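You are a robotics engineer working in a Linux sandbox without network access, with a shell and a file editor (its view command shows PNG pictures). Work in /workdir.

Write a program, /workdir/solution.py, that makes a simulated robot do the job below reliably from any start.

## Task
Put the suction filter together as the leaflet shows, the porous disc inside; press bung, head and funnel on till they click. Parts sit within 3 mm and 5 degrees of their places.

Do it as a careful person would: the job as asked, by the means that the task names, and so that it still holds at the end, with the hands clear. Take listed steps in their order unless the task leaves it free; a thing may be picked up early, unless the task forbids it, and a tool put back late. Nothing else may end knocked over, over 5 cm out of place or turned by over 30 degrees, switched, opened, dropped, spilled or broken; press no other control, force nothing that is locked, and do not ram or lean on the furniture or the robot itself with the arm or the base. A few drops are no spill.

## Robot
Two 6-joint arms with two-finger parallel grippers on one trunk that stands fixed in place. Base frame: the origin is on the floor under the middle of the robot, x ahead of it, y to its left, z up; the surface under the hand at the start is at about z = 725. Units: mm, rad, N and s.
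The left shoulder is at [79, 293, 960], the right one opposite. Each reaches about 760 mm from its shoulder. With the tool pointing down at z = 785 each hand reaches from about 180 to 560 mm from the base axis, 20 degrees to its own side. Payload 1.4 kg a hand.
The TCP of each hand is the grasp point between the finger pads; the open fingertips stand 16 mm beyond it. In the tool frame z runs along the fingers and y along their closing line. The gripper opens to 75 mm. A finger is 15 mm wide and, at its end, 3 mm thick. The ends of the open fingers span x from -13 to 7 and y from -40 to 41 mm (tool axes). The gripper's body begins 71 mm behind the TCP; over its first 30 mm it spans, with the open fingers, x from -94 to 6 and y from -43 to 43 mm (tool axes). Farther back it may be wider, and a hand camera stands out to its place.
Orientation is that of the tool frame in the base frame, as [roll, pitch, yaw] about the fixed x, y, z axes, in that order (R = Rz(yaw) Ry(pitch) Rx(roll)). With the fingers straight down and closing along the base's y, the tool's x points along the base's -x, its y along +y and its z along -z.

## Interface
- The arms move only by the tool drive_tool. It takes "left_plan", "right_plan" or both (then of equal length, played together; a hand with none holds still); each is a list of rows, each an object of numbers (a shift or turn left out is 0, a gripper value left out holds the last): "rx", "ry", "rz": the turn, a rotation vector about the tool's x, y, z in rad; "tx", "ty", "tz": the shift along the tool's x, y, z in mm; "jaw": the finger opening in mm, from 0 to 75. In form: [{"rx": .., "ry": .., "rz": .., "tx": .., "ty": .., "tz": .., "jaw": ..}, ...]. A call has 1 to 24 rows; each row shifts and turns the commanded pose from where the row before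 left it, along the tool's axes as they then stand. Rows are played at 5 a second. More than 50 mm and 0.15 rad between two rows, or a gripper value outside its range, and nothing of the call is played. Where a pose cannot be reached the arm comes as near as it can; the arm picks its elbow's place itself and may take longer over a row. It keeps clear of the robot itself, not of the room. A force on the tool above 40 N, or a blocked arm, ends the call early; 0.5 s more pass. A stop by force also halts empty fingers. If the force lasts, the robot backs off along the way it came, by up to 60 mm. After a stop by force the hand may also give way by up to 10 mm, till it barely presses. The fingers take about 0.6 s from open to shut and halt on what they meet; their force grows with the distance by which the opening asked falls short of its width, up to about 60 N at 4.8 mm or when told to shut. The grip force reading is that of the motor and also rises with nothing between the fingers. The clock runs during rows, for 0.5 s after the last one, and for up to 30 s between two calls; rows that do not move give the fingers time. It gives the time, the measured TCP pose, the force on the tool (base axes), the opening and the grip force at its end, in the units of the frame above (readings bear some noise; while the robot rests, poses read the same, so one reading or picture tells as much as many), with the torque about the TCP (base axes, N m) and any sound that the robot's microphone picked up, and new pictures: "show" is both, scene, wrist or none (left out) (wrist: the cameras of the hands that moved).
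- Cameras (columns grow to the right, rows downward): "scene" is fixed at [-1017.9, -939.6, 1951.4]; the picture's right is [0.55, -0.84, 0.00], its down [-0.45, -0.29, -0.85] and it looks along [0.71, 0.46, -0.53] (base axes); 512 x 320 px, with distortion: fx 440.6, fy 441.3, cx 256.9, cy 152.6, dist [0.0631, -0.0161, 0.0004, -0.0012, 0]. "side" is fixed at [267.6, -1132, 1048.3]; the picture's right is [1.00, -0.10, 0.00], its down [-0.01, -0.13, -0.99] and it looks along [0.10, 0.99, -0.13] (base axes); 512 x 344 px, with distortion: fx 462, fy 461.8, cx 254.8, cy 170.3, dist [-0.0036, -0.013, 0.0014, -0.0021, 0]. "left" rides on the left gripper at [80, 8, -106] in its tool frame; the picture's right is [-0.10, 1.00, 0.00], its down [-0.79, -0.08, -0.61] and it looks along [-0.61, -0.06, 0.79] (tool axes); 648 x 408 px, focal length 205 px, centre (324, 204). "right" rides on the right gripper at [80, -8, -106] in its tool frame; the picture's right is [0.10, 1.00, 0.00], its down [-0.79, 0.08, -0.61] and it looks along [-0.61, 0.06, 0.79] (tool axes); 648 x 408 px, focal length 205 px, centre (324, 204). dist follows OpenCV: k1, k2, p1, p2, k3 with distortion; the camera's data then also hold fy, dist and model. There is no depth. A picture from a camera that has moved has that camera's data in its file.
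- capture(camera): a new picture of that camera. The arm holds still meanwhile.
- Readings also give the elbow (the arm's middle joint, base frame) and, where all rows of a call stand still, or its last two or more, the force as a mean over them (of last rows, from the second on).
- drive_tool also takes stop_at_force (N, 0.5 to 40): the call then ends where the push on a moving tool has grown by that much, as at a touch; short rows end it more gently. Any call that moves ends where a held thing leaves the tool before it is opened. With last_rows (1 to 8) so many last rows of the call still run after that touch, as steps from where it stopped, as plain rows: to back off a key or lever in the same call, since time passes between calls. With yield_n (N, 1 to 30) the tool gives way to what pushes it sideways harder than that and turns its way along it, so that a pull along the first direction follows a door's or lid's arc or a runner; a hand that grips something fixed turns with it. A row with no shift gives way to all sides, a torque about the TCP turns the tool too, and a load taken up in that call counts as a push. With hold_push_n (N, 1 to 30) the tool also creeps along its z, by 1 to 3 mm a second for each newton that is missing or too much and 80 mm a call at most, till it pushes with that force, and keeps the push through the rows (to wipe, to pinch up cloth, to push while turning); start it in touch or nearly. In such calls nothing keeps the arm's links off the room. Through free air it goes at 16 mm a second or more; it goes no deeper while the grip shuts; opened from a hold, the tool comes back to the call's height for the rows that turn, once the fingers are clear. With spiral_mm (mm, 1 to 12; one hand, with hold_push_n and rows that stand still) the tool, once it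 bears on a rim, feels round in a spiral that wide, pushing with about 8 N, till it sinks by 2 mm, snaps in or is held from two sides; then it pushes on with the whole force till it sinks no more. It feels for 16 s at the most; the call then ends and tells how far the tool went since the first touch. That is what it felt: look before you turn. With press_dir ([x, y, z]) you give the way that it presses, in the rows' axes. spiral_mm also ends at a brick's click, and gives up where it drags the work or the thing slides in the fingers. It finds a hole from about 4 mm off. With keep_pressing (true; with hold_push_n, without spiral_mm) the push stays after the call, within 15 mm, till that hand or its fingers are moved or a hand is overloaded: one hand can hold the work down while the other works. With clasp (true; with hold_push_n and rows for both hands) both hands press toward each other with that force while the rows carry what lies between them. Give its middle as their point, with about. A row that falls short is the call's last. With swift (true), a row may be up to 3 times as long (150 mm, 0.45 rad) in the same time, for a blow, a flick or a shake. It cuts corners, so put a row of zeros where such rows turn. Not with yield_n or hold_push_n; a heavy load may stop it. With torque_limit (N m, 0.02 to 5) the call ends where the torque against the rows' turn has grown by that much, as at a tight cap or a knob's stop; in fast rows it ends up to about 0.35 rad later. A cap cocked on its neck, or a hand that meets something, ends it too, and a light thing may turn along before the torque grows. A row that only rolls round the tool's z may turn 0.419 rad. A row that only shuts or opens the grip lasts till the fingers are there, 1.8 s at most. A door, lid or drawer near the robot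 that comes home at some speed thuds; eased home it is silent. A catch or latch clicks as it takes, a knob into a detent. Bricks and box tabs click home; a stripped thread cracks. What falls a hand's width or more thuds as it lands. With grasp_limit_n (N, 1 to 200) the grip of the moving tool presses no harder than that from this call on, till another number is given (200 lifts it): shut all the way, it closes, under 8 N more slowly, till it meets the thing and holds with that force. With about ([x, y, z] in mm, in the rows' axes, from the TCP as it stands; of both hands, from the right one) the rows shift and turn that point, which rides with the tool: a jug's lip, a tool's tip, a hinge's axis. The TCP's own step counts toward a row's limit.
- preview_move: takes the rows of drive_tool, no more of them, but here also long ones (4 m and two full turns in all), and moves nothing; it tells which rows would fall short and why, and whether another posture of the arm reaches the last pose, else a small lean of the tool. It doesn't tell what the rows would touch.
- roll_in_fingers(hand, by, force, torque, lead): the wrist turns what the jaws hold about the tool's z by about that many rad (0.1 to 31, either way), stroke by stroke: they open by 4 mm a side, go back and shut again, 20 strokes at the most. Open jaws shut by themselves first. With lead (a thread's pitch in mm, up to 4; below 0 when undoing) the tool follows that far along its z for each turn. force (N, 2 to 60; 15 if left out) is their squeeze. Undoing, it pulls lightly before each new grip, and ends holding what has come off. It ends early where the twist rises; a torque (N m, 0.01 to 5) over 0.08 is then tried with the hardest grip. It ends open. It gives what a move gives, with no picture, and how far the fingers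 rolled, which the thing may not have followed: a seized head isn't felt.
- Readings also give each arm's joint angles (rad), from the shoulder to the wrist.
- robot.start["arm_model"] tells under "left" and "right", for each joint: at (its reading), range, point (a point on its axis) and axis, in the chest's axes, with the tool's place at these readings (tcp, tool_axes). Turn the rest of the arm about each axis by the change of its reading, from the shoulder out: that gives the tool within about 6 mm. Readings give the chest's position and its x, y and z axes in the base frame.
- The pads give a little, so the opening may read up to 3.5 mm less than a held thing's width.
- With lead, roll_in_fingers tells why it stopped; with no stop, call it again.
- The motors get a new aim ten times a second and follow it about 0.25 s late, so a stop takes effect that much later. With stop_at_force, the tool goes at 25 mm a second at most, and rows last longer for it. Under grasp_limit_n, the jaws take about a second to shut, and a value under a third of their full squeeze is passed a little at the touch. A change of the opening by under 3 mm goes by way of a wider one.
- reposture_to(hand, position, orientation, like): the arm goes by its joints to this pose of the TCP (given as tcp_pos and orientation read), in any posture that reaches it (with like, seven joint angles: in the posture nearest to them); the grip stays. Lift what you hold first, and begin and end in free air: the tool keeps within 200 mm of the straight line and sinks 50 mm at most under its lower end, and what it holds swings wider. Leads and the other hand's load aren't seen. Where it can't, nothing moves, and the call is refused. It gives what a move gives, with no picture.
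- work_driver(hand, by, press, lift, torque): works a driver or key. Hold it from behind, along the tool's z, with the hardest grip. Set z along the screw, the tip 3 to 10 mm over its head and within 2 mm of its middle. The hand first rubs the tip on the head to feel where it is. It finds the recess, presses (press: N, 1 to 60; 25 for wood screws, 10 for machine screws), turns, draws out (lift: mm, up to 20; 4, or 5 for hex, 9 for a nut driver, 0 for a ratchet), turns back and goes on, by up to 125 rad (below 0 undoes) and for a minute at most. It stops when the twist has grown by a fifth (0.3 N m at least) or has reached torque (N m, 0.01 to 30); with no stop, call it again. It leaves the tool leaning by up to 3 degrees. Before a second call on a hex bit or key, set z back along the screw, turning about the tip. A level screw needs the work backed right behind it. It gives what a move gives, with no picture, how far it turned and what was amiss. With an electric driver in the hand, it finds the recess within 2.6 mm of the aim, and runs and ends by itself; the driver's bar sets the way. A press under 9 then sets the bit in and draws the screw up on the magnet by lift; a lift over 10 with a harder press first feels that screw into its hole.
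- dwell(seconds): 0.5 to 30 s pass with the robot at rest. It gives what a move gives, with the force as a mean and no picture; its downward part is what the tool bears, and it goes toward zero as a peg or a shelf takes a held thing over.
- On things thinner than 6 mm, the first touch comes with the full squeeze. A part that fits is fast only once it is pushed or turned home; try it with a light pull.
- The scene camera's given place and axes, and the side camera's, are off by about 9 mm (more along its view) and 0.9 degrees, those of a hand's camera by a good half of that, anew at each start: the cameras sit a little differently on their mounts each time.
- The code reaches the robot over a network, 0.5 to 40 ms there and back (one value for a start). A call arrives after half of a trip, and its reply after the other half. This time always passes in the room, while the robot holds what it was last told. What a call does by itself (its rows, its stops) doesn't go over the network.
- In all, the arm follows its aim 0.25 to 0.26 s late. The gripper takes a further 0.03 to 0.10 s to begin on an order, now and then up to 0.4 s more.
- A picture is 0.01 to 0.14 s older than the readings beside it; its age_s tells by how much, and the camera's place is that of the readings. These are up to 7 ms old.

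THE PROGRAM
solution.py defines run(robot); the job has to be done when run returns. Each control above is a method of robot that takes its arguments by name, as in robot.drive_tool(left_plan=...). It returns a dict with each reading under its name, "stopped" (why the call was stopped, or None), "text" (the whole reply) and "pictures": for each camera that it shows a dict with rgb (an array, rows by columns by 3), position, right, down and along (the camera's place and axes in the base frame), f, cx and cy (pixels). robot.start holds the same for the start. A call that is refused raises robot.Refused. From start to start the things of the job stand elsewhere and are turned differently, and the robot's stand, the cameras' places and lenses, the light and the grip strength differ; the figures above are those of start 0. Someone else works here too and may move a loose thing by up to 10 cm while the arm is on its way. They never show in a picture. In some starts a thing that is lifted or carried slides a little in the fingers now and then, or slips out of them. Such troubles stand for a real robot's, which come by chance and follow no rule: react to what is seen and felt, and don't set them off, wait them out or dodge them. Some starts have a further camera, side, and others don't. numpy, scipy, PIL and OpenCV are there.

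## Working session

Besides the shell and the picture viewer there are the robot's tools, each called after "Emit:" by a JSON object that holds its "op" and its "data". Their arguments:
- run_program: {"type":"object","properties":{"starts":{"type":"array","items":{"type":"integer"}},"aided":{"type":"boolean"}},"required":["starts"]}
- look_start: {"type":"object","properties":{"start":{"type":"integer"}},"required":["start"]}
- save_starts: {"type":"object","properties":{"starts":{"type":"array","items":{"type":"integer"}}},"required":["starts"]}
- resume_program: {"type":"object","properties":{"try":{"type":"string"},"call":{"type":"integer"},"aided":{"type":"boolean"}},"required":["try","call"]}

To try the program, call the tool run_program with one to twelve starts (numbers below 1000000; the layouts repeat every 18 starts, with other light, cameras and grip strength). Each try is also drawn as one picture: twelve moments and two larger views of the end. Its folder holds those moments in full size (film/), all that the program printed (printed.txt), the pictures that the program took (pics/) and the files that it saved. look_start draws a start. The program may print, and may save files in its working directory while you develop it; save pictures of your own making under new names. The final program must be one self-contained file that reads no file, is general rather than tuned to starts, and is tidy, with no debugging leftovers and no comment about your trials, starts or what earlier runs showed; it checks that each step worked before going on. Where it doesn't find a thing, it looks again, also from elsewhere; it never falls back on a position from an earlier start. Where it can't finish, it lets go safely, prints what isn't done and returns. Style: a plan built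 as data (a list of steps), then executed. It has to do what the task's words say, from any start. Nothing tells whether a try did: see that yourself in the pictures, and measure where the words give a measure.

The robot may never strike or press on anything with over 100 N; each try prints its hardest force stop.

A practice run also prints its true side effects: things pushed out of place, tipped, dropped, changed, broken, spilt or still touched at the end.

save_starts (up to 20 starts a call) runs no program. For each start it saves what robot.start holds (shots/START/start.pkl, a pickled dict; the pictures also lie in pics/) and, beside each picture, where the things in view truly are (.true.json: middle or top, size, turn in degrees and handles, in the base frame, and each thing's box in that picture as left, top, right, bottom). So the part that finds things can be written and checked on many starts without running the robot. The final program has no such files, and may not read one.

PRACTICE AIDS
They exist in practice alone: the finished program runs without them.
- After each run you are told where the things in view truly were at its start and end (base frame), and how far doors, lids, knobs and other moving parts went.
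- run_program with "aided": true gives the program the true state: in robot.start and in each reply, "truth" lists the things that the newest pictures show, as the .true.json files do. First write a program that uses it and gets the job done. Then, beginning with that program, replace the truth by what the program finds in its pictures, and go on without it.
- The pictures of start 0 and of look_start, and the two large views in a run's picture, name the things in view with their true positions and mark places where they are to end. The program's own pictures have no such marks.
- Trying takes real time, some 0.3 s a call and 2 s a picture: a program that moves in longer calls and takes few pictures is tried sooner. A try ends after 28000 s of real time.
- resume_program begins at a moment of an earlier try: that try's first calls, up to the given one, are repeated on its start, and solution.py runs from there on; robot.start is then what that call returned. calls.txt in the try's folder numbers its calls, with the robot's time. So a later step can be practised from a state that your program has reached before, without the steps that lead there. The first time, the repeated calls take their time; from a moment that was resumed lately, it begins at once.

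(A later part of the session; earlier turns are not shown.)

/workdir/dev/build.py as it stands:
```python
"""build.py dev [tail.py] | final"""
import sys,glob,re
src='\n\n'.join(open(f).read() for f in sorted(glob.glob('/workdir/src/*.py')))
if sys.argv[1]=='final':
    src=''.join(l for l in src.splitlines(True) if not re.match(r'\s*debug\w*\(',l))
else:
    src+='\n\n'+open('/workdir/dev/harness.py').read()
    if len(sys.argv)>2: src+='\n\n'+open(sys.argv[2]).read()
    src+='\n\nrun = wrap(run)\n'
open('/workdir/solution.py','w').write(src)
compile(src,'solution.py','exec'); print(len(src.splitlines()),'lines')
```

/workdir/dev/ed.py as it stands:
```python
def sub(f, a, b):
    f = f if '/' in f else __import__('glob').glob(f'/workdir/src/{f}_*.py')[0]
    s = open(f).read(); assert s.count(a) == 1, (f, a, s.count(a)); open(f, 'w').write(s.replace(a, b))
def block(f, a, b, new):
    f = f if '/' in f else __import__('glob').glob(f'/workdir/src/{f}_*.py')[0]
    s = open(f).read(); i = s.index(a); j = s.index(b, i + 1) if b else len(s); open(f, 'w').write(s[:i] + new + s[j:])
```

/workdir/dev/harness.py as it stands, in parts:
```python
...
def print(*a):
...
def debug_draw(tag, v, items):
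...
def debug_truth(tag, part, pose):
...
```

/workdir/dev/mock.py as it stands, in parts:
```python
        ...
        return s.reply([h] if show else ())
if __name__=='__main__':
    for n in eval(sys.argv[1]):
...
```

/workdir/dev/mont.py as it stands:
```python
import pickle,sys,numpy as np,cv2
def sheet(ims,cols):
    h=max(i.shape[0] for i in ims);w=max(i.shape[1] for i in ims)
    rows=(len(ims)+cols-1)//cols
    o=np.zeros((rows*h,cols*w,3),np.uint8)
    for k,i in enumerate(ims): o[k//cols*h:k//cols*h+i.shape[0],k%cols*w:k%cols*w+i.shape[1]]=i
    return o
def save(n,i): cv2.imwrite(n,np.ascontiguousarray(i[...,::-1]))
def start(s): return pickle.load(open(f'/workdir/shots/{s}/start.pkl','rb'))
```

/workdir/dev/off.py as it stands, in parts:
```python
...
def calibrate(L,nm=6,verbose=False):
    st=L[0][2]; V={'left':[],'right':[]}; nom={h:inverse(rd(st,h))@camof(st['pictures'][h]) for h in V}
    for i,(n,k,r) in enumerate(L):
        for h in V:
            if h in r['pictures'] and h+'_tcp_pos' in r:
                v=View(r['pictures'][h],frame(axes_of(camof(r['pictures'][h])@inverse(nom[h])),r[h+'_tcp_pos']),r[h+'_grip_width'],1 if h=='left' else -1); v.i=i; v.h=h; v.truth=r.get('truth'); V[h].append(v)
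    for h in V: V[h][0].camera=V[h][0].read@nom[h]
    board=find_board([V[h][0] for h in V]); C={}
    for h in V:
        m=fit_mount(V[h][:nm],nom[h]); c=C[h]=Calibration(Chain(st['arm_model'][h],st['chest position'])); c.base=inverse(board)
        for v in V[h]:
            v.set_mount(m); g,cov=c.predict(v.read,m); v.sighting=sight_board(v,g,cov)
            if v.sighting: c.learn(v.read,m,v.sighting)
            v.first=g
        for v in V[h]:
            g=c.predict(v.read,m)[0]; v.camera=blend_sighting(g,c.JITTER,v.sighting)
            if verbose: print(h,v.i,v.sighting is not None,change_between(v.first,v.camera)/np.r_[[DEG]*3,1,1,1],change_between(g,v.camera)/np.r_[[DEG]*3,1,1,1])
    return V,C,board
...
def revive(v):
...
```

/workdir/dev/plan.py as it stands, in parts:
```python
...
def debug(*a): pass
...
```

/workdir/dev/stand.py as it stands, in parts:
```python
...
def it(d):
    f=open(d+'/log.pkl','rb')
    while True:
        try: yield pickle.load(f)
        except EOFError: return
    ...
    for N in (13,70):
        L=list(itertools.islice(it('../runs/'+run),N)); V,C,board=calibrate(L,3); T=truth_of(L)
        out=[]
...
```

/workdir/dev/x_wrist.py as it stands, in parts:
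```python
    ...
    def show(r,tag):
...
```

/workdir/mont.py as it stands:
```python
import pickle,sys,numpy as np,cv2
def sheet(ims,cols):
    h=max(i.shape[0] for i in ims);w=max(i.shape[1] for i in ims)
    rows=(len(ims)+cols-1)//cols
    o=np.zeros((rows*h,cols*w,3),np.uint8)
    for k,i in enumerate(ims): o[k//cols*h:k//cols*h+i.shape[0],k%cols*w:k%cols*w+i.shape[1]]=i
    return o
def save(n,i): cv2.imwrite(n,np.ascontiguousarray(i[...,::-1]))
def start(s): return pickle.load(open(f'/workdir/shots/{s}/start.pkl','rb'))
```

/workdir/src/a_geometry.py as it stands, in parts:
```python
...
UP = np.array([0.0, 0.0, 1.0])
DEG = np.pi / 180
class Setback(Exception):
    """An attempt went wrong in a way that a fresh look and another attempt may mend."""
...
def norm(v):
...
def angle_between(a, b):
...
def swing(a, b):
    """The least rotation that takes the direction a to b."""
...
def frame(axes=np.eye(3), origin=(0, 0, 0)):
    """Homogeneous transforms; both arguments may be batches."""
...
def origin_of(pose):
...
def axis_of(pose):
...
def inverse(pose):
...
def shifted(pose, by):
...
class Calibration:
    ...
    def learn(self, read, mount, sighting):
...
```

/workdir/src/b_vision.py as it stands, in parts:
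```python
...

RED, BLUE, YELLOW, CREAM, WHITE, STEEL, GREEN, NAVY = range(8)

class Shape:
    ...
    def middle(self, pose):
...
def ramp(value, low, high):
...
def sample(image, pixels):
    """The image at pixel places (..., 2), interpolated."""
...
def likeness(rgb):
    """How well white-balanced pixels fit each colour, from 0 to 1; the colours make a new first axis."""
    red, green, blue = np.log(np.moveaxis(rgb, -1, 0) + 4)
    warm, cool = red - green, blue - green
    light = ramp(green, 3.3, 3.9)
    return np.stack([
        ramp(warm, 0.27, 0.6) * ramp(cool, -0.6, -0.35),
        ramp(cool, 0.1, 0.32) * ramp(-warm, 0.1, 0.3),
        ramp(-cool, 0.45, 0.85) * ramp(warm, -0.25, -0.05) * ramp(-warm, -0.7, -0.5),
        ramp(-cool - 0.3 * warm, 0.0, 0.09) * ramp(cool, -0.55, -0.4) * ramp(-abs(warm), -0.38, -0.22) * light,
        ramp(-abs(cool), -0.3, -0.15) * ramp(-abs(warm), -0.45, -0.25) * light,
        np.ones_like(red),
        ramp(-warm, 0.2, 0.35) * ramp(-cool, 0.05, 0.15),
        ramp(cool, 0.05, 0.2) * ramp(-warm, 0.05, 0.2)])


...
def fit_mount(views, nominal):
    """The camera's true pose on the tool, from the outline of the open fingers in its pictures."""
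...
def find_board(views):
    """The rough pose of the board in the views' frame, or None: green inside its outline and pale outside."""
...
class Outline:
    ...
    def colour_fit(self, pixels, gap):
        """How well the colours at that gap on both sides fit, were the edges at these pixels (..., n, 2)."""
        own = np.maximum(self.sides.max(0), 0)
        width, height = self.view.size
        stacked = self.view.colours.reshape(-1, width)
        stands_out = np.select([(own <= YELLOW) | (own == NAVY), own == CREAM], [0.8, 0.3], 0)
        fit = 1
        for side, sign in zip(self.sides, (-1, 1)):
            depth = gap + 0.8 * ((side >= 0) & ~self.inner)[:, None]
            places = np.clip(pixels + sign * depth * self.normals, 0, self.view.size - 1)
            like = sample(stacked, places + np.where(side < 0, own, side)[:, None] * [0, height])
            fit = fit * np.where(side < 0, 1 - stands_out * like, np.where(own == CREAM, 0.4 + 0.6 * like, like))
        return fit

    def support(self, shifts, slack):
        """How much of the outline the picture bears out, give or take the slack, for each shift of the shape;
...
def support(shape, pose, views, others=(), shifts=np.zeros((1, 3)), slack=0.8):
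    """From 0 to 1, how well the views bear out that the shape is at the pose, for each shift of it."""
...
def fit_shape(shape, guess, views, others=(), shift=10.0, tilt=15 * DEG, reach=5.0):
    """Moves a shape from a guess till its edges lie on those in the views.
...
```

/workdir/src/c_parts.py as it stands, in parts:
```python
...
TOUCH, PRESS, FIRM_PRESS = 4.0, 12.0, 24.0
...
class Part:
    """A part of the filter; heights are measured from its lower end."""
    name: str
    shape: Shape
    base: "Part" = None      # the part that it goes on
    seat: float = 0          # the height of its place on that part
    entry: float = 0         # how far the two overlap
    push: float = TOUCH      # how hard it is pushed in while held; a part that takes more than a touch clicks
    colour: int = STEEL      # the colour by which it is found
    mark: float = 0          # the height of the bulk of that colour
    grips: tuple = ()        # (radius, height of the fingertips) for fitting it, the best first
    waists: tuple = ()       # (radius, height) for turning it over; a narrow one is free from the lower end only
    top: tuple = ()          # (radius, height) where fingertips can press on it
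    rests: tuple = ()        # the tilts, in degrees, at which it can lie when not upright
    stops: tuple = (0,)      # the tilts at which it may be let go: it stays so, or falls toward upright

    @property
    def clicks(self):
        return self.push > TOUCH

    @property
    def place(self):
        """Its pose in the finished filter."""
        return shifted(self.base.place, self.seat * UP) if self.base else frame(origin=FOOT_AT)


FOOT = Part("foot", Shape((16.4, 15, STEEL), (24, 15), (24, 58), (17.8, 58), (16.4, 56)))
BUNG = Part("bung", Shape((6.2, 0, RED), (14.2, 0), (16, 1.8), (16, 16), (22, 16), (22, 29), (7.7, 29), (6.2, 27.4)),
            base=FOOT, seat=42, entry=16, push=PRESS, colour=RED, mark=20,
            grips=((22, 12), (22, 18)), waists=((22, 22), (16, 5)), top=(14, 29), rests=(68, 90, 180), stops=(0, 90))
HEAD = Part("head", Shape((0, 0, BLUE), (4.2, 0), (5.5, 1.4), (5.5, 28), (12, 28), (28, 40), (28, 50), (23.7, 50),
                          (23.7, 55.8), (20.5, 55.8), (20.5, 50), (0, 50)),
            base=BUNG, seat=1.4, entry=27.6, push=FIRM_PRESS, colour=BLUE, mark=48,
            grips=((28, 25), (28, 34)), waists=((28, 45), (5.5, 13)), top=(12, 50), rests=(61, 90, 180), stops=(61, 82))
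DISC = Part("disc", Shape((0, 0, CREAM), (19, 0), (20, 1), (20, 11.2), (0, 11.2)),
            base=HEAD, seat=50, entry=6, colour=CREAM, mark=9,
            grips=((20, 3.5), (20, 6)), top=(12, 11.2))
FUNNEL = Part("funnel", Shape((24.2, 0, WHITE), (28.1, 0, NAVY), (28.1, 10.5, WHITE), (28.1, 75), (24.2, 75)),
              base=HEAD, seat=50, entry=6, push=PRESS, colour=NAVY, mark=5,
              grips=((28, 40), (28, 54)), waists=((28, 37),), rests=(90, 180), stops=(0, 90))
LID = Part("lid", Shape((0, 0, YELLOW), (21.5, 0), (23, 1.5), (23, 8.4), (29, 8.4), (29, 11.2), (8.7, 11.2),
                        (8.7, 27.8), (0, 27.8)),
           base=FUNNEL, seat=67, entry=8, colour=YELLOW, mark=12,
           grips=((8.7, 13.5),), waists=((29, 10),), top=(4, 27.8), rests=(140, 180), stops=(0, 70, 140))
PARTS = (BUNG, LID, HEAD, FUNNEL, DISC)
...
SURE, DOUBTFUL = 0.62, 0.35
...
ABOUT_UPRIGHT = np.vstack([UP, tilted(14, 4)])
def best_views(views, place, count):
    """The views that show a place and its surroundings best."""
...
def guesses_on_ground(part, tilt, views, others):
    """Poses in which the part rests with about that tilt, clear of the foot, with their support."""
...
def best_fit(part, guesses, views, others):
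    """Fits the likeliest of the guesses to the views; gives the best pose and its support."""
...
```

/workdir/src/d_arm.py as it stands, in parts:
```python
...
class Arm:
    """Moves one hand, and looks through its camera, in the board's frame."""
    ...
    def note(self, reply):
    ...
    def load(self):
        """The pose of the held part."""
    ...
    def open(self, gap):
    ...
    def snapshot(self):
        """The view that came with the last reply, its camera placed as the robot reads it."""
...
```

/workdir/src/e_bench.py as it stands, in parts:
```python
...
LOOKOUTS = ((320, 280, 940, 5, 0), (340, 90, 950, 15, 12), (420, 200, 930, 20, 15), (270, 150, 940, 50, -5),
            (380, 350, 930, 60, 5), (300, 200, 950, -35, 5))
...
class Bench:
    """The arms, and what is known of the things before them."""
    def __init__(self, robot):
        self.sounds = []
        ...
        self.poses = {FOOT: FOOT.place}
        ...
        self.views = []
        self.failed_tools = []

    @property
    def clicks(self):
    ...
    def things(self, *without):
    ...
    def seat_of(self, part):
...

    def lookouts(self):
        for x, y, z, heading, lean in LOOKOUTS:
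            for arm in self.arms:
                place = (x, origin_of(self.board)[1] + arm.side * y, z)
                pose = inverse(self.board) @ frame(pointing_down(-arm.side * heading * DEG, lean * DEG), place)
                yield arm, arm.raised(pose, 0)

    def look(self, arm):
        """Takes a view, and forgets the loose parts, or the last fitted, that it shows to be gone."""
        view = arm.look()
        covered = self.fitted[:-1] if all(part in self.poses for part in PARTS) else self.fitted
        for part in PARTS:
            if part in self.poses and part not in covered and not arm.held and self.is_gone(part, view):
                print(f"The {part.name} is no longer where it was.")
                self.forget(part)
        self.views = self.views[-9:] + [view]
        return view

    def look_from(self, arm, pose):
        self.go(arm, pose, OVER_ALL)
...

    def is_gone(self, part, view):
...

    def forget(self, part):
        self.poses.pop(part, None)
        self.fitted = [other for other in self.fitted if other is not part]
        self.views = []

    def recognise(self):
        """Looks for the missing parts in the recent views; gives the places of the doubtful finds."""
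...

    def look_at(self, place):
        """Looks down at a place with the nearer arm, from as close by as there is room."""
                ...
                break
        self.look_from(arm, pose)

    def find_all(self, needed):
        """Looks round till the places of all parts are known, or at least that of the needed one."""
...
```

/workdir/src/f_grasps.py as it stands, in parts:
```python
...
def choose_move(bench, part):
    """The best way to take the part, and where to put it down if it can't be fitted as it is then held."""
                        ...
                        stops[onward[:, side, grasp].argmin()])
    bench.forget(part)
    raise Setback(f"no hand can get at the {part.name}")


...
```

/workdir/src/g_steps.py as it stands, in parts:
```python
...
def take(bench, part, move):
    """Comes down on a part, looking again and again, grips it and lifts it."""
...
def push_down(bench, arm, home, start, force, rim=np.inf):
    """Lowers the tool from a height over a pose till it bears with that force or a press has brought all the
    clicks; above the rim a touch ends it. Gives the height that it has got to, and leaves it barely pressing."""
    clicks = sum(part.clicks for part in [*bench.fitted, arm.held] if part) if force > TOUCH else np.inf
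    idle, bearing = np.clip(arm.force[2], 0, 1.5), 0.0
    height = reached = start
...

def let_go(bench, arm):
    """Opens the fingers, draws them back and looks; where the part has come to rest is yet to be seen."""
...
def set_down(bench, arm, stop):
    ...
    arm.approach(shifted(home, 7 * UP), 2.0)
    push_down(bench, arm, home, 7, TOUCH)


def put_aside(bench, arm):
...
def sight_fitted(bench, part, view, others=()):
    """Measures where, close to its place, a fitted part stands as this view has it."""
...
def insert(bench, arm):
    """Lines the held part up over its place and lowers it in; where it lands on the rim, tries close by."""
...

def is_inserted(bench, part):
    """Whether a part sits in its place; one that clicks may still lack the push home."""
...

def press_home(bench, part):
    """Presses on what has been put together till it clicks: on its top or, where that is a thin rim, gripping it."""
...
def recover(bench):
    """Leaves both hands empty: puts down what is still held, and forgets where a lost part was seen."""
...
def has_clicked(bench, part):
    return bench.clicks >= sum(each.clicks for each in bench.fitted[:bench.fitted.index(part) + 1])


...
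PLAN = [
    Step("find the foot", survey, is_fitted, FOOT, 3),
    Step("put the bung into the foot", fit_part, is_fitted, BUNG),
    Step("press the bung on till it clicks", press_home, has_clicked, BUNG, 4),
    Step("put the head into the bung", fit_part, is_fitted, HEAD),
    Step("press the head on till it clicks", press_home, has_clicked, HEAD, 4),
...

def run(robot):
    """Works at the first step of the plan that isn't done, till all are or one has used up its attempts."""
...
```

View /workdir/v/a.png

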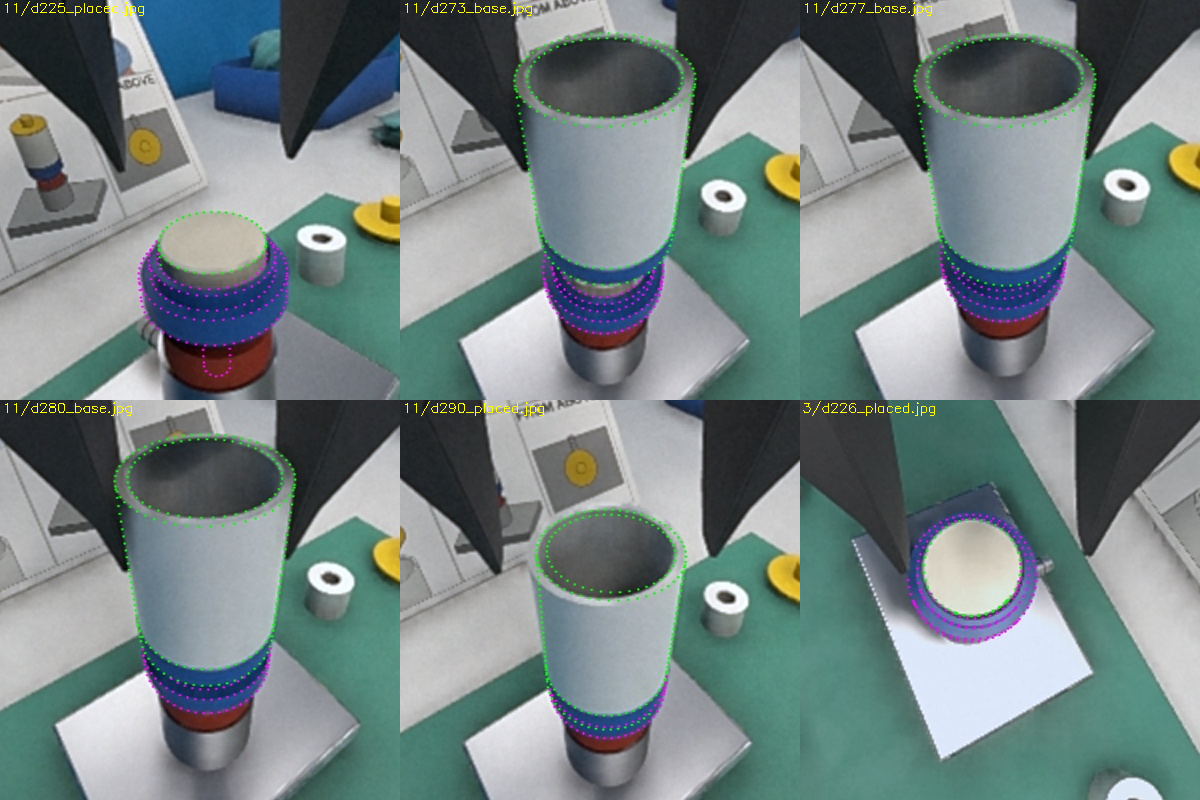

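```bash
cd /workdir; f() { awk -v a=$2 -v b=$3 '{n=substr($1,2)+0} n>=a && n<=b' runs/$1/out.txt | sed -e 's/  */ /g' -e 's/ [0-9]*s\]/]/' -e 's/\[ /[/g' -e 's/ \]/]/g' | grep -v 'route\|check\|held 0' | cut -c1-120; }; f 022_start11 280 290 | grep -v 'funnel 0\.'; echo; f 022_start3 44 110 | grep -v 'miss' | sed -e 's/ \[[-0-9., ]*,[-0-9., ]*\]$//'
```

```text
[280] held funnel [26.15 -0.28 148.] tilt 0.3 [0.27 0.03] true [27. -1. 147.] tilt 0 @280
[280] base head [25.56 -0.13 79.26] tilt 0.0 [0. -0.] true [25. 0. 79.] tilt 0 @280
[281] miss [0.28 0.14 0.75] [4.72 -1. 0.07] [0.19 -0.34 0.85]
[282] push 5.5 [-0.39 0.02 4.76] [-0.47 0.14 -0.03] [0.05, 0.01, 0.0]
[283] push 3.5 [-0.39 0.03 3.56] [-0.46 0.09 0.82] [0.0, 0.05, -0.01]
[284] TEXT heard: snap, pop
[284] push 1.5 [-0.47 -0.14 0.95] [-0.3 0.06 1.95] [0.03, 0.0, 0.01]
[285] push -0.5 [-0.57 -0.04 0.75] [-0.08 -0.14 5.73] [0.05, 0.04, -0.01]
[286] TEXT heard: snap
[286] push -2.5 [-0.48 0.86 0.46] [1.17 -1.52 10.61] [0.13, 0.02, -0.05]
[287] TEXT heard: pop
[287] pushed 1.7 eased [0.03 0.45 0.76] [-3.85 2.33 2.06] 2
[290] placed 0.77 [2.11 -2.28 -4.96] funnel [27.67 -2.41 133.9] tilt 4.6 [2.43 -3.91] true [26. 0. 139.] tilt 0 @290
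[290] PRINT Could not put the funnel on the head this time: the funnel does not sit right.
[290] STEP put the funnel on the head 3
[290] found funnel [27.67 -2.41 133.9] tilt 4.6 [2.43 -3.91] true [26. 0. 139.] tilt 0 @290
[290] move funnel 0 lean 20.0 grasp 10 costs 2.1 2.0 4.0 direct [4.01 5.47]

[44] held bung [25.51 -0.4 84.31] tilt 0.3 [0.25 0.03] true [25. 0. 84.] tilt 0 @44
[44] base foot [25.93 -0.02 37.] tilt 0.0 [0. 0.] true [27. 0. 37.] tilt 0 @44
[49] push 15.5 [0.17 -0.03 16.65] [-0.26 -0.33 1.14]
[50] push 13.5 [0.57 0.14 14.77] [-0.07 -0.22 1.1]
[51] push 11.5 [0.18 0.09 13.53] [-0.66 -0.19 3.94]
[52] push 9.5 [-0.23 -0.33 12.34] [-3.69 -1.55 9.08]
[53] pushed 13.5 eased [0.06 -0.29 12.92] [-0.13 0.83 6.98] 0
[55] held bung [27.02 0.32 83.33] tilt 0.4 [0.14 -0.41] true [27. 0. 83.] tilt 1 @55
[55] base foot [25.98 0.13 37.] tilt 0.0 [0. 0.] true [27. 0. 37.] tilt 0 @55
[59] push 15.5 [0.09 0.08 16.63] [-0.21 -0.26 0.95]
[60] push 13.5 [0.6 0.25 14.79] [0.26 -0.3 0.9]
[61] push 11.5 [0.29 -0.18 13.1] [-0.1 -0.03 1.02]
[62] push 9.5 [0.18 -0.19 11.87] [-1.22 -0.84 4.17]
[63] push 7.5 [-0.51 -0.35 10.87] [-2.39 -1.2 7.66]
[64] pushed 11.8 eased [-0.01 -0.12 11.79] [-1.78 -0.87 2.22] 0
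[66] held bung [27.93 1.57 85.91] tilt 0.5 [0.46 -0.23] true [28. 1. 86.] tilt 0 @66
[66] base foot [25.82 0.51 37.] tilt 0.0 [0. 0.] true [27. 0. 37.] tilt 0 @66
[69] push 15.5 [0.33 -0. 16.16] [-0.02 -0.19 1.28]
[70] push 13.5 [-0.07 -0.26 13.62] [-0.91 -0.63 0.57]
[71] push 11.5 [-0.06 -0.09 12.53] [-0.52 -0.26 3.67]
[72] push 9.5 [-1.05 -0.34 11.67] [-1.05 -0.02 10.21]
[73] pushed 12.8 eased [-0.67 -0.8 12.02] [-3.93 -2.42 2.99] 0
[75] held bung [28.95 1.74 85.03] tilt 0.3 [0.12 -0.3] true [29. 2. 85.] tilt 1 @75
[75] base foot [25.9 -0.04 37.] tilt 0.0 [0. 0.] true [27. 0. 37.] tilt 0 @75
[79] push 15.5 [0.13 -0. 16.66] [0.37 -0.1 0.51]
[80] push 13.5 [0.45 0.74 15.02] [-0.25 -0.53 1.13]
[81] push 11.5 [0.22 -0.16 12.99] [-0.77 -0.68 1.86]
[82] push 9.5 [0.04 0.01 12.59] [-1.26 -1.12 5.19]
[83] pushed 13.3 eased [0.14 0.22 13.18] [-1.73 -0.92 2.82] 0
[85] held bung [28.59 2.16 85.43] tilt 0.4 [0.13 -0.34] true [28. 2. 85.] tilt 1 @85
[85] base foot [25.76 0.38 37.] tilt 0.0 [0. 0.] true [27. 0. 37.] tilt 0 @85
[90] push 15.5 [0.06 -0.28 16.99] [0.91 0.56 0.38]
[91] push 13.5 [0.27 0.09 15.92] [-0.69 -0.21 0.97]
[92] push 11.5 [0.69 0.65 14.03] [0.08 -0.06 1.16]
[93] push 9.5 [0.99 0.72 12.24] [-0.29 -0.55 0.92]
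[94] push 4.5 [0.7 0.58 10.7] [-2.76 -2.4 9.41]
[95] pushed 11.9 eased [0.96 0.06 12.15] [0.04 -0.1 1.33] 0
[97] held bung [26.09 1.26 87.09] tilt 0.2 [0.08 -0.15] true [26. 1. 87.] tilt 1 @97
[97] base foot [25.76 0.81 37.] tilt 0.0 [0. 0.] true [27. 0. 37.] tilt 0 @97
[100] push 15.5 [0.32 0.45 16.71] [-0.46 -0.1 1.3]
[101] push 13.5 [0.08 -0.34 14.59] [-0.42 -0.35 1.02]
[102] push 11.5 [0.81 0.21 12.74] [-0.21 0.17 1.03]
[103] push 9.5 [0.7 -0.29 11.65] [-0.74 -0.19 3.45]
[104] push 4.5 [-0.12 -1.18 5.7] [-1.48 -0.41 8.3]
[105] push 2.5 [-0.68 -0.69 2.82] [-0.75 -0.69 1.14]
[106] push 0.5 [0.12 -0.38 2.34] [-0.48 0.13 6.33]
[107] push -1.5 [-0.17 -0.61 1.88] [-1.07 -0.44 9.82]
[108] push -3.5 [-0.29 -0.89 1.] [-2.72 -1.62 11.42]
[109] push -5.5 [-0.5 -1.1 0.25] [-1.47 -0.19 18.06]
[110] pushed 2.5 eased [0.41 -0.66 2.41] [-0.62 0.12 5.57] 0
```

```bash
cd /workdir; for r in 019_start16 020_start3 020_start5 020_start6 022_start3 022_start7 022_start10 022_start11; do echo "== $r: $(grep 'heard\|pushed\|STEP p\|STEP l' runs/$r/out.txt | sed -e 's/ [0-9]*s\]//' -e 's/TEXT heard: //' -e 's/ eased.*//' -e 's/STEP [a-z]* the \([a-z]*\).*/\U\1/' -e 's/\[//' -e 's/pushed /p/' | tr '\n' ';')"; done; f() { awk -v a=$2 -v b=$3 '{n=substr($1,2)+0} n>=a && n<=b' runs/$1/out.txt | sed -e 's/  */ /g' -e 's/ [0-9]*s\]/]/' -e 's/\[ /[/g' -e 's/ \]/]/g' | grep -v 'route\|check\|held 0' | cut -c1-120; }; f 022_start3 216 238 | grep -v 'disc 0\.'; f 022_start11 303 308
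```

```text
== 019_start16: 12 BUNG;52 p3.3;55 BUNG;69 snap;70 p-0.3;71 HEAD;116 snap;117 p1.0;120 DISC;154 p2.0;157 FUNNEL;190 p5.4;201 snap, pop;202 snap;203 pop;203 p-1.5;204 snap;206 DISC;206 DISC;210 DISC;215 DISC;220 DISC;225 DISC;230 DISC;311 DISC;381 DISC;
== 020_start3: 12 BUNG;46 p4.9;49 BUNG;61 snap;62 p-0.0;63 HEAD;102 snap;103 p0.2;106 DISC;132 DISC;140 DISC;148 DISC;173 DISC;212 p0.1;215 FUNNEL;221 FUNNEL;
== 020_start5: 12 BUNG;23 BUNG;39 BUNG;44 BUNG;71 p0.8;73 BUNG;114 p5.7;117 BUNG;129 snap;129 p1.7;130 HEAD;173 snap;174 p-0.9;177 DISC;218 p2.8;221 FUNNEL;255 snap;256 p2.2;259 LID;295 pop;296 snap;297 pop;297 p-1.4;298 snap;
== 020_start6: 12 BUNG;47 p13.7;66 p0.5;69 BUNG;84 snap;85 p-0.2;86 HEAD;126 snap;127 p0.5;130 DISC;162 p1.3;165 FUNNEL;193 snap;194 p0.9;197 LID;233 p-1.0;
== 022_start3: 12 BUNG;20 BUNG;53 p13.5;64 p11.8;73 p12.8;83 p13.3;95 p11.9;110 p2.5;113 BUNG;127 snap;127 p-0.7;128 HEAD;171 snap;172 p0.8;175 DISC;210 p5.8;223 p3.0;224 pop;226 HEAD;235 snap;238 DISC;238 FUNNEL;275 snap;276 p1.2;279 LID;314 p-1.3;
== 022_start7: 12 BUNG;40 p1.7;43 BUNG;86 p3.2;89 BUNG;101 snap;102 p1.4;103 HEAD;146 snap;147 pop;147 p0.7;148 snap;150 DISC;189 p4.0;200 p3.2;203 FUNNEL;235 snap;236 p0.9;239 LID;278 pop;279 snap;280 p-2.0;
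== 022_start10: 12 BUNG;28 BUNG;83 p4.1;86 BUNG;99 snap;99 p0.1;100 HEAD;140 snap;141 p1.3;144 DISC;183 p3.1;186 FUNNEL;220 snap;221 p0.5;224 LID;268 p-0.5;
== 022_start11: 12 BUNG;38 p1.9;41 BUNG;75 p14.4;85 p14.9;96 p13.8;105 p13.8;123 p3.0;126 BUNG;140 snap;141 p-0.1;142 HEAD;182 snap;183 p0.6;186 DISC;222 p1.9;225 FUNNEL;236 DISC;236 DISC;252 DISC;253 FUNNEL;284 snap, pop;286 snap;287 pop;287 p1.7;290 FUNNEL;305 snap;306 pop;324 snap;325 p1.0;328 LID;369 p-0.1;
[216] miss [-1.01 0.72 -0.58] [1.39 1.26 -0.37] [2.39 -1.67 -0.28]
[217] push 5.5 [0.75 -0.35 6.99] [0.41 -0.15 0.18] [0.01, -0.03, 0.0]
[218] push 3.5 [1.36 -0.76 6.32] [0.38 -0.13 0.73] [-0.02, 0.01, 0.02]
[219] push 1.5 [1.77 -1.37 5.35] [0.28 -0.15 1.] [-0.05, 0.03, 0.03]
[220] push -0.5 [2.08 -0.95 3.65] [-1.35 0.93 1.53] [0.03, 0.0, -0.03]
[221] push -2.5 [2.07 -1.86 2.85] [-0.41 0.85 3.35] [0.05, -0.01, 0.02]
[222] push -4.5 [2.16 -1.54 2.22] [-3.86 3.01 5.66] [-0.01, -0.1, 0.02]
[223] pushed 3.0 eased [1.83 -2.57 3.89] [-2.14 1.28 0.08] 2
[224] TEXT heard: pop
[226] placed 0.76 [-0.03 0.93 0.18] disc [23.47 1.41 107.22] tilt 9.0 [-7.34 -5.2] true [24. 1. 109.] tilt 1 @226
[226] PRINT Could not lay the disc into the head this time: the disc does not sit right.
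[226] STEP press the head on till it clicks 1
[232] base head [25.1 0.86 79.54] tilt 0.0 [-0. 0.] true [25. 0. 81.] tilt 1 @232
[233] miss [-2.84 3.49 -4.34] [0. 0. 0.] [-1.19 -0.72 0.8]
[234] miss [-1.65 1.27 -2.65] [-1.99 2.44 -3.04] [0.01 -0.32 2.6]
[235] TEXT heard: snap
[235] miss [-1.32 0.79 -0.98] [-3.14 3.33 -4.89] [1.84 0.28 8.34]
[236] miss [-1.16 0.45 -1.01] [-4.06 3.89 -5.57] [2.18 0.49 8.99]
[237] base head [25.02 1.27 79.25] tilt 0.0 [0. 0.] true [25. 0. 79.] tilt 0 @237
[238] miss [-1.92 1.59 -6.27] [-4.06 3.89 -5.57] [0.37 -1.63 17.89]
[238] PRINT Could not press the head on till it clicks this time: the right hand has met something.
[238] STEP lay the disc into the head 2
[238] found disc [23.03 0.24 109.42] tilt 1.0 [0.98 0.] true [25. 1. 107.] tilt 0 @238
[238] STEP put the funnel on the head 1
[238] move funnel 1 lean -10.0 grasp 23 costs 2.2 5.9 8.1 direct [10.94 8.07]
[303] miss [2.45 -1.42 2.84] [2.95 -0.93 0.39] [1.48 -1.46 -0.46]
[304] miss [-2.27 1.25 -1.92] [4.67 -1.92 2.38] [-0.16 -0.21 1.03]
[305] TEXT heard: snap
[305] gripped 55.1 56 46.4 [-1.56 0.76 0.87]
[306] TEXT heard: pop
[307] held funnel [25.57 -0.18 155.36] tilt 0.8 [0.72 -0.32] true [26. 0. 155.] tilt 1 @307
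```

```bash
cd /workdir && PYTHONPATH=dev python - <<'EOF'
from ed import *
block('c','def guesses_on_seat','def best_fit','')
block('c','def detect',None,'''def fit_on_seat(part, seat, views, others):
    """The pose in which the part sits in its place, or has stuck on the way there, and its support."""
    near = best_views(views, part.shape.middle(seat), 3)
    shifts, guesses = np.mgrid[-8:9:4, -8:9:4, 0:part.entry + 4:4].reshape(3, -1).T, []
    for pose in frame(swing(UP, ABOUT_UPRIGHT), origin_of(seat)):
        scores = support(part.shape, pose, near, others, shifts, slack=2.5)
        guesses.append((scores.max(), shifted(pose, shifts[scores.argmax()])))
    home = fit_shape(part.shape, seat, near, others, shift=1.5, tilt=DEG, reach=3)
    return max((home, support(part.shape, home, near, others)[0] + 0.04), best_fit(part, guesses, views, others),
               key=lambda each: each[1])


def detect(part, views, others, seat=None):
    """Searches the views for a part, on the ground and on its seat; gives the best pose and its support."""
    finds = [best_fit(part, guesses_on_ground(part, tilt, views, others), views, others) for tilt in (0,) + part.rests]
    if seat is not None:
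        finds.append(fit_on_seat(part, seat, views, others))
    return max(finds, key=lambda each: each[1])
''')
EOF
cat > dev/seat.py <<'EOF'
from off import *
import re as RE, itertools
def it(d):
    f=open(d+'/log.pkl','rb')
    while True:
        try: yield pickle.load(f)
        except EOFError: return
def cached(run):
    fn=f'/tmp/pl_{run}.pkl'
    if not os.path.exists(fn):
        idx={int(m[1]):m[2] for m in RE.finditer(r'\[(\d+) \d+s\] placed .*?\] (\w+)',open(f'../runs/{run}/out.txt').read())}
        st=None; out=[]
        class R: pass
        for i,(n,k,r) in enumerate(it('../runs/'+run)):
            if i==0:
                R.start=r; arms={h:Arm(R,h,[]) for h in ('left','right')}; first={h:a.snapshot() for h,a in arms.items()}; board=find_board(list(first.values()))
                for h,a in arms.items(): a.mount=fit_mount([first[h]],a.nominal_mount); a.calibration.base=inverse(board); a.learn(first[h])
                continue
            for h,a in arms.items():
                if h in r['pictures']:
                    a.note(r); v=a.learn(a.snapshot()); v.i=i; v.h=h
                    if i in idx: v.rgb=v.colours=v.cover=None; out.append((idx[i],v,{t['name']:t for t in r['truth']}))
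        pickle.dump(out,open(fn,'wb'))
    return [(n,revive(v),T) for n,v,T in pickle.load(open(fn,'rb'))]
ORDER=[FOOT,BUNG,HEAD,DISC,FUNNEL,LID]
if __name__=='__main__':
  for run in sys.argv[1:]:
    for name,v,T in cached(run):
        k=[p.name for p in ORDER].index(name); part=ORDER[k]; P={p:p.place for p in ORDER[:k]}
        th=lambda *w:[(p.shape,q) for p,q in P.items() if p not in w]
        P[part.base]=fit_shape(part.base.shape,part.base.place,[v],th(part.base)+[(part.shape,part.place)],shift=(1,1,.5),tilt=.005*DEG,reach=3)
        seat=shifted(P[part.base],part.seat*UP); pose,s=fit_on_seat(part,seat,[v],th())
        line=f'{run[-5:]} {v.i} {name} {s:.2f} miss {(part.shape.middle(pose)-part.shape.middle(seat)).round(1)} tilt {angle_between(axis_of(pose),UP)/DEG:.1f} view {angle_between(origin_of(v.camera-seat),UP)/DEG:.0f}'
        if k<5:
            P[part]=frame(origin=origin_of(pose)); nx=ORDER[k+1]; q,s=fit_on_seat(nx,shifted(P[nx.base],nx.seat*UP),[v],th()); line+=f' | absent {nx.name} {s:.2f}'
        print(line,flush=True)
EOF
cd dev; (python seat.py 020_start3 020_start5 020_start6 022_start3 > /tmp/s1.txt 2>&1 &); python seat.py 022_start7 022_start10 022_start11 019_start16 > /tmp/s2.txt; sleep 3; cat /tmp/s1.txt /tmp/s2.txt | sort -k3,3 -s
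```

```text
tart3 49 bung 0.91 miss [-1.3  0.1  1.8] tilt 0.3 view 39 | absent head 0.04
tart5 117 bung 0.96 miss [0.5 0.2 0.9] tilt 0.4 view 47 | absent head 0.04
tart6 69 bung 0.91 miss [-0.6  0.4  2. ] tilt 0.3 view 49 | absent head 0.05
tart3 113 bung 0.95 miss [-0.8 -0.1  1.6] tilt 0.2 view 39 | absent head 0.04
tart7 89 bung 0.94 miss [-0.9  0.3  1.6] tilt 0.1 view 49 | absent head 0.04
art10 86 bung 0.96 miss [1.  1.9 1. ] tilt 0.3 view 12 | absent head 0.04
art11 126 bung 0.91 miss [-0.7 -0.3  2.1] tilt 0.2 view 43 | absent head 0.04
art16 55 bung 0.90 miss [-0.1  0.   1.6] tilt 0.1 view 47 | absent head 0.06
tart3 215 disc 0.67 miss [-0.2 -0.1  0. ] tilt 0.6 view 46 | absent funnel 0.45
tart5 221 disc 0.57 miss [-0.7  0.2  0.5] tilt 0.1 view 43 | absent funnel 0.39
tart6 165 disc 0.76 miss [ 0.  -0.   0.4] tilt 0.2 view 49 | absent funnel 0.52
tart3 226 disc 0.77 miss [-1.  -0.2  1.3] tilt 0.6 view 15 | absent funnel 0.48
tart7 203 disc 0.65 miss [-0.3  0.5  0.5] tilt 0.2 view 40 | absent funnel 0.42
art10 186 disc 0.65 miss [ 0.1  0.1 -0. ] tilt 0.3 view 44 | absent funnel 0.43
art11 225 disc 0.53 miss [0.1 0.4 0.6] tilt 0.5 view 54 | absent funnel 0.33
art16 157 disc 0.75 miss [-0.4  0.1  0.2] tilt 0.3 view 54 | absent funnel 0.29
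tart5 259 funnel 0.84 miss [-0.3  0.2  0.6] tilt 0.5 view 39 | absent lid 0.11
tart6 197 funnel 0.81 miss [-0.2 -0.1  0.5] tilt 0.3 view 38 | absent lid 0.11
tart3 279 funnel 0.93 miss [0.1 0.  1.3] tilt 0.6 view 14 | absent lid 0.04
tart7 239 funnel 0.82 miss [-0.3  0.3  0.6] tilt 0.2 view 34 | absent lid 0.08
art10 224 funnel 0.84 miss [-0.4 -0.2  0.7] tilt 0.5 view 37 | absent lid 0.04
art11 290 funnel 0.81 miss [-0.   0.1  0.2] tilt 0.4 view 33 | absent lid 0.06
art11 328 funnel 0.80 miss [ 0.4 -0.5  0.3] tilt 1.4 view 31 | absent lid 0.06
art16 206 funnel 0.85 miss [-0.6  0.3  0.7] tilt 1.4 view 53 | absent lid 0.08
tart3 106 head 0.86 miss [0.8 1.8 0.4] tilt 0.1 view 33 | absent disc 0.35
tart5 177 head 0.80 miss [0.2 0.1 0.1] tilt 0.2 view 48 | absent disc 0.36
tart6 130 head 0.82 miss [0.4 0.1 0.9] tilt 0.4 view 42 | absent disc 0.35
tart3 175 head 0.86 miss [0.8 1.9 0.5] tilt 0.3 view 33 | absent disc 0.36
tart7 150 head 0.89 miss [ 0.  -0.5  0.5] tilt 0.3 view 40 | absent disc 0.36
art10 144 head 0.75 miss [ 0.  -0.3  0.5] tilt 0.6 view 45 | absent disc 0.37
art11 186 head 0.80 miss [ 0.8 -1.5  1. ] tilt 0.2 view 35 | absent disc 0.36
art16 120 head 0.85 miss [ 0.2 -0.1  0.6] tilt 0.5 view 44 | absent disc 0.36
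tart5 300 lid 0.69 miss [ 1.8 -0.6 -0.6] tilt 0.7 view 47
tart6 236 lid 0.89 miss [ 0.8  0.5 -0.1] tilt 0.8 view 46
tart3 317 lid 0.90 miss [-0.   0.1 -0.8] tilt 0.6 view 37
tart7 283 lid 0.88 miss [ 1.  -0.5  0. ] tilt 0.6 view 42
art10 271 lid 0.84 miss [ 1.2 -1.5 -0.2] tilt 1.0 view 44
art11 372 lid 0.96 miss [ 0.9  0.8 -0.1] tilt 1.0 view 47
```

```bash
cd /workdir && PYTHONPATH=dev python - <<'EOF'
from ed import *
sub('b','''    light = ramp(green, 3.3, 3.9)
    return np.stack([''','''    light = ramp(green, 3.3, 3.9)
    cream = ramp(-cool - 0.3 * warm, 0.0, 0.09) * ramp(cool, -0.55, -0.4) * ramp(-abs(warm), -0.38, -0.22) * light
    blue = ramp(cool, 0.1, 0.32) * ramp(-warm, 0.1, 0.3)
    return np.stack([''')
sub('b','''        ramp(cool, 0.1, 0.32) * ramp(-warm, 0.1, 0.3),
''','''        blue,
''')
sub('b','''        ramp(-cool - 0.3 * warm, 0.0, 0.09) * ramp(cool, -0.55, -0.4) * ramp(-abs(warm), -0.38, -0.22) * light,
''','''        cream,
''')
sub('b','''        ramp(cool, 0.05, 0.2) * ramp(-warm, 0.05, 0.2)])''','''        ramp(cool, 0.05, 0.2) * ramp(-warm, 0.05, 0.2),
        0.6 * cream + 0.4 * (1 - blue)])''')
sub('b','''STEEL, GREEN, NAVY = range(8)''','''STEEL, GREEN, NAVY, CREAM_OR_SHADE = range(9)''')
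sub('b','''            like = sample(stacked, places + np.where(side < 0, own, side)[:, None] * [0, height])
            fit = fit * np.where(side < 0, 1 - stands_out * like, np.where(own == CREAM, 0.4 + 0.6 * like, like))
''','''            colour = np.select([side < 0, side == CREAM], [own, CREAM_OR_SHADE], side)
            like = sample(stacked, places + colour[:, None] * [0, height])
            fit = fit * np.where(side < 0, 1 - stands_out * like, like)
''')
sub('b','''    red, green, blue = np.log(np.moveaxis(rgb, -1, 0) + 4)
    warm, cool = red - green, blue - green
''','''    r, g, b = np.log(np.moveaxis(rgb, -1, 0) + 4)
    warm, cool = r - g, b - g
''')
sub('b','light = ramp(green, 3.3, 3.9)','light = ramp(g, 3.3, 3.9)')
sub('b','np.ones_like(red)','np.ones_like(light)')
sub('/workdir/dev/seat.py',"{nx.name} {s:.2f}'","{nx.name} {s:.2f} {(nx.shape.middle(q)-nx.shape.middle(nx.place)).round()}'")
EOF
cd dev; python seat.py 020_start3 020_start5 020_start6 022_start3 022_start7 022_start10 022_start11 019_start16 | grep 'disc' | sort -k3,3 -s
```

```text
tart3 215 disc 0.67 miss [-0.2 -0.2 -0. ] tilt 0.6 view 46 | absent funnel 0.45 [-2.  4.  7.]
tart5 221 disc 0.57 miss [-0.7  0.2  0.5] tilt 0.1 view 43 | absent funnel 0.39 [1. 1. 8.]
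tart6 165 disc 0.76 miss [ 0.  -0.   0.4] tilt 0.2 view 49 | absent funnel 0.52 [ 5.  1. -0.]
tart3 226 disc 0.77 miss [-1.  -0.2  1.3] tilt 0.5 view 15 | absent funnel 0.48 [-10.   6.  -0.]
tart7 203 disc 0.65 miss [-0.3  0.5  0.5] tilt 0.2 view 40 | absent funnel 0.42 [ 8. -3. -2.]
art10 186 disc 0.65 miss [ 0.1  0.1 -0. ] tilt 0.3 view 44 | absent funnel 0.43 [ 2. -3.  3.]
art11 225 disc 0.53 miss [0.2 0.2 0.5] tilt 0.5 view 54 | absent funnel 0.33 [ 2. -2. -1.]
art16 157 disc 0.75 miss [-0.4  0.1  0.2] tilt 0.3 view 54 | absent funnel 0.29 [ 6.  8. -5.]
tart3 106 head 0.86 miss [0.8 1.8 0.4] tilt 0.1 view 33 | absent disc 0.09 [-1.  1. -1.]
tart5 177 head 0.80 miss [0.2 0.1 0.1] tilt 0.2 view 48 | absent disc 0.15 [-6. -6.  9.]
tart6 130 head 0.82 miss [0.4 0.1 0.9] tilt 0.4 view 42 | absent disc 0.22 [ 9. -5.  8.]
tart3 175 head 0.86 miss [0.8 1.9 0.5] tilt 0.3 view 33 | absent disc 0.09 [ 9. -5.  4.]
tart7 150 head 0.89 miss [ 0.  -0.5  0.5] tilt 0.3 view 40 | absent disc 0.09 [-0. -0.  0.]
art10 144 head 0.75 miss [ 0.  -0.3  0.5] tilt 0.6 view 45 | absent disc 0.17 [10.  6.  9.]
art11 186 head 0.80 miss [ 0.8 -1.5  1. ] tilt 0.2 view 35 | absent disc 0.14 [-10. -10.   5.]
art16 120 head 0.85 miss [ 0.2 -0.1  0.6] tilt 0.5 view 44 | absent disc 0.16 [ 3. -8.  9.]
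```

```bash
cd /workdir && PYTHONPATH=dev python - <<'EOF'
from ed import *
sub('c','''    """The pose in which the part sits in its place, or has stuck on the way there, and its support."""''','''    """The pose in which the part sits in its place, or has stuck on the way there, and its support.

    The flat parts sink half into their places, so less of them has to show."""''')
sub('c','''    return max((home, support(part.shape, home, near, others)[0] + 0.04), best_fit(part, guesses, views, others),
               key=lambda each: each[1])
''','''    pose, score = max((home, support(part.shape, home, near, others)[0] + 0.04),
                      best_fit(part, guesses, views, others), key=lambda each: each[1])
    return pose, score + 0.2 * (part in (DISC, LID))
''')
block('e','    def look(self, arm)','    def look_from','''    def look(self, arm):
        """Takes a view, and forgets the loose parts that it shows to be gone."""
        view = arm.look()
        self.views = self.views[-9:] + [view]
        for part in PARTS:
            if part in self.poses and part not in self.fitted and not arm.held and self.is_gone(part, view):
                print(f"The {part.name} is no longer where it was.")
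                self.forget(part)
        return view

''')
block('e','    def forget','    def recognise','''    def forget(self, part):
        self.poses.pop(part, None)
        self.views = self.views[-1:]

''')
sub('e','''                break
        self.look_from(arm, pose)
''','''                break
        return self.look_from(arm, pose)
''')
sub('e','''    def lookouts(self):
        for x, y, z, heading, lean in LOOKOUTS:
''','''    def lookouts(self):
        """Arms and tool poses for a search; each search begins with others."""
        self.searches += 1
        for x, y, z, heading, lean in np.roll(LOOKOUTS, 1 - self.searches, 0):
''')
sub('e','''        self.failed_tools = []
''','''        self.failed_tools = []
        self.searches = 0
''')
sub('f','''    bench.forget(part)
    raise Setback(f"no hand can get''','''    bench.look_at(part.shape.middle(bench.poses[part]))
    bench.forget(part)
    raise Setback(f"no hand can get''')
block('g','def is_inserted','def press_home','''def sits_right(bench, part, view):
    """Measures in a close view how a part sits in its place; one that clicks may still lack the push home."""
    bench.poses[part] = bench.seat_of(part)
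    sight_fitted(bench, part.base, view)
    seat = bench.seat_of(part)
    pose, score = fit_on_seat(part, seat, [view], bench.things(part))
    miss = part.shape.middle(pose) - part.shape.middle(seat)
    debug_truth(f"placed {score:.2f} {miss}", part, pose)
    debug_draw("placed", view, [(part.shape, pose), (part.base.shape, bench.poses[part.base])])
    if score < SURE:
        bench.forget(part)
        return False
    bench.poses[part] = pose
    return (norm(miss[:2]) < 3 and -3 < miss[2] < (part.entry - 2.5 if part.clicks else 2.5)
            and angle_between(axis_of(pose), UP) < (6 if part.clicks else 4) * DEG)


def fit_part(bench, part):
    """Takes a part and puts it into its place, or else down where it can be taken in a better way."""
    bench.find_all(part)
    place, clicks = part.shape.middle(part.place), bench.clicks
    is_there = norm(part.shape.middle(bench.poses[part]) - place) < 15
    if not (is_there and sits_right(bench, part, bench.look_at(place))):
        bench.find_all(part)
        move = choose_move(bench, part)
        take(bench, part, move)
        if move.stop is not None:
            set_down(bench, move.arm, move.stop)
            return
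        insert(bench, move.arm)
        view = let_go(bench, move.arm)
        if angle_between(origin_of(view.camera) - place, UP) < 25 * DEG:
            bench.poses[part] = part.place
            view = bench.look_at(place)
        if not sits_right(bench, part, view):
            if bench.clicks <= clicks:
                raise Setback(f"the {part.name} does not sit right")
            bench.poses[part] = bench.seat_of(part)
    bench.poses[part] = frame(origin=origin_of(bench.poses[part]))
    bench.fitted.append(part)


''')
sub('g','''    place, clicks = part.shape.middle(part.place), bench.clicks
''','''    place = part.shape.middle(part.place)
''')
sub('g','''            if bench.clicks <= clicks:
''','''            if bench.clicks <= sum(each.clicks for each in bench.fitted):
''')
sub('g','''    push_down(bench, arm, home, 7, TOUCH)
''','''    push_down(bench, arm, home, 7, TOUCH)
    let_go(bench, arm)
''')
block('g','def run(robot)',None,'''def attempt(bench, step, refusal):
    """Works at a step till it is done or has used up its attempts; tells which."""
    for _ in range(step.attempts):
        debug("STEP", step.aim, _ + 1)
        try:
            recover(bench)
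            step.action(bench, step.part)
        except (Setback, refusal) as setback:
            print(f"Could not {step.aim} this time: {setback}.")
        if step.is_done(bench, step.part):
            return True
    return False


def run(robot):
    """Works at the first step of the plan that isn't done, till all are; a joint that pops is pressed anew."""
    bench = Bench(robot)
    while undone := [step for step in PLAN if not step.is_done(bench, step.part)]:
        if not attempt(bench, undone[0], robot.Refused):
            attempt(bench, PLAN[-1], robot.Refused)
            print("Not done: " + "; ".join(step.aim for step in PLAN if not step.is_done(bench, step.part)) + ".")
            return
    print("The suction filter is put together.")
''')
sub('g','''    return bench.clicks >= sum(each.clicks for each in bench.fitted[:bench.fitted.index(part) + 1])
''','''    return part in bench.fitted and bench.clicks >= part.joints
''')
sub('c','''    @property
    def place(self):''','''    @property
    def joints(self):
        """How many clicks there are from the foot up to this part."""
        return self.base.joints + self.clicks if self.base else 0

    @property
    def place(self):''')
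sub('g','''            if bench.clicks <= sum(each.clicks for each in bench.fitted):
''','''            if bench.clicks <= part.base.joints:
''')
sub('g','''    clicks = sum(part.clicks for part in [*bench.fitted, arm.held] if part) if force > TOUCH else np.inf
''','''    clicks = (arm.held or bench.fitted[-1]).joints if force > TOUCH else np.inf
''')
EOF
python dev/build.py dev; (python dev/mock.py '[0,1,2]' 0.25 0.25 > /tmp/mk.txt 2>&1 &) ; python dev/mock.py '[16,3,4]' 0.25 0.25 2>&1 | cut -c1-130 | uniq -c; sleep 10; cut -c1-130 /tmp/mk.txt | uniq -c
```

```text
1777 lines
      1 == 16
      1 The suction filter is put together.
      1   on ['foot', 'bung', 'head', 'disc', 'funnel', 'lid'] 4 hits 0 calls 202 t 300 cpu 27
      1 == 3
      1 The suction filter is put together.
      1   on ['foot', 'bung', 'head', 'disc', 'funnel', 'lid'] 4 hits 0 calls 203 t 303 cpu 29
      1 == 4
      2 Could not put the funnel on the head this time: the left arm was stopped (held thing left).
      1 Could not put the lid on the funnel this time: the right arm was stopped (held thing left).
      1 Could not put the lid on the funnel this time: the left arm was stopped (held thing left).
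      1 The suction filter is put together.
      1   on ['foot', 'bung', 'head', 'disc', 'funnel', 'lid'] 4 hits 0 calls 441 t 654 cpu 67
      1 == 0
      1 Could not put the funnel on the head this time: the left arm was stopped (held thing left).
      1 The suction filter is put together.
      1   on ['foot', 'bung', 'head', 'disc', 'funnel', 'lid'] 4 hits 0 calls 227 t 334 cpu 32
      1 == 1
      1 The suction filter is put together.
      1   on ['foot', 'bung', 'head', 'disc', 'funnel', 'lid'] 4 hits 0 calls 206 t 303 cpu 27
      1 == 2
      1 The suction filter is put together.
      1   on ['foot', 'bung', 'head', 'disc', 'funnel', 'lid'] 4 hits 0 calls 203 t 296 cpu 27
```

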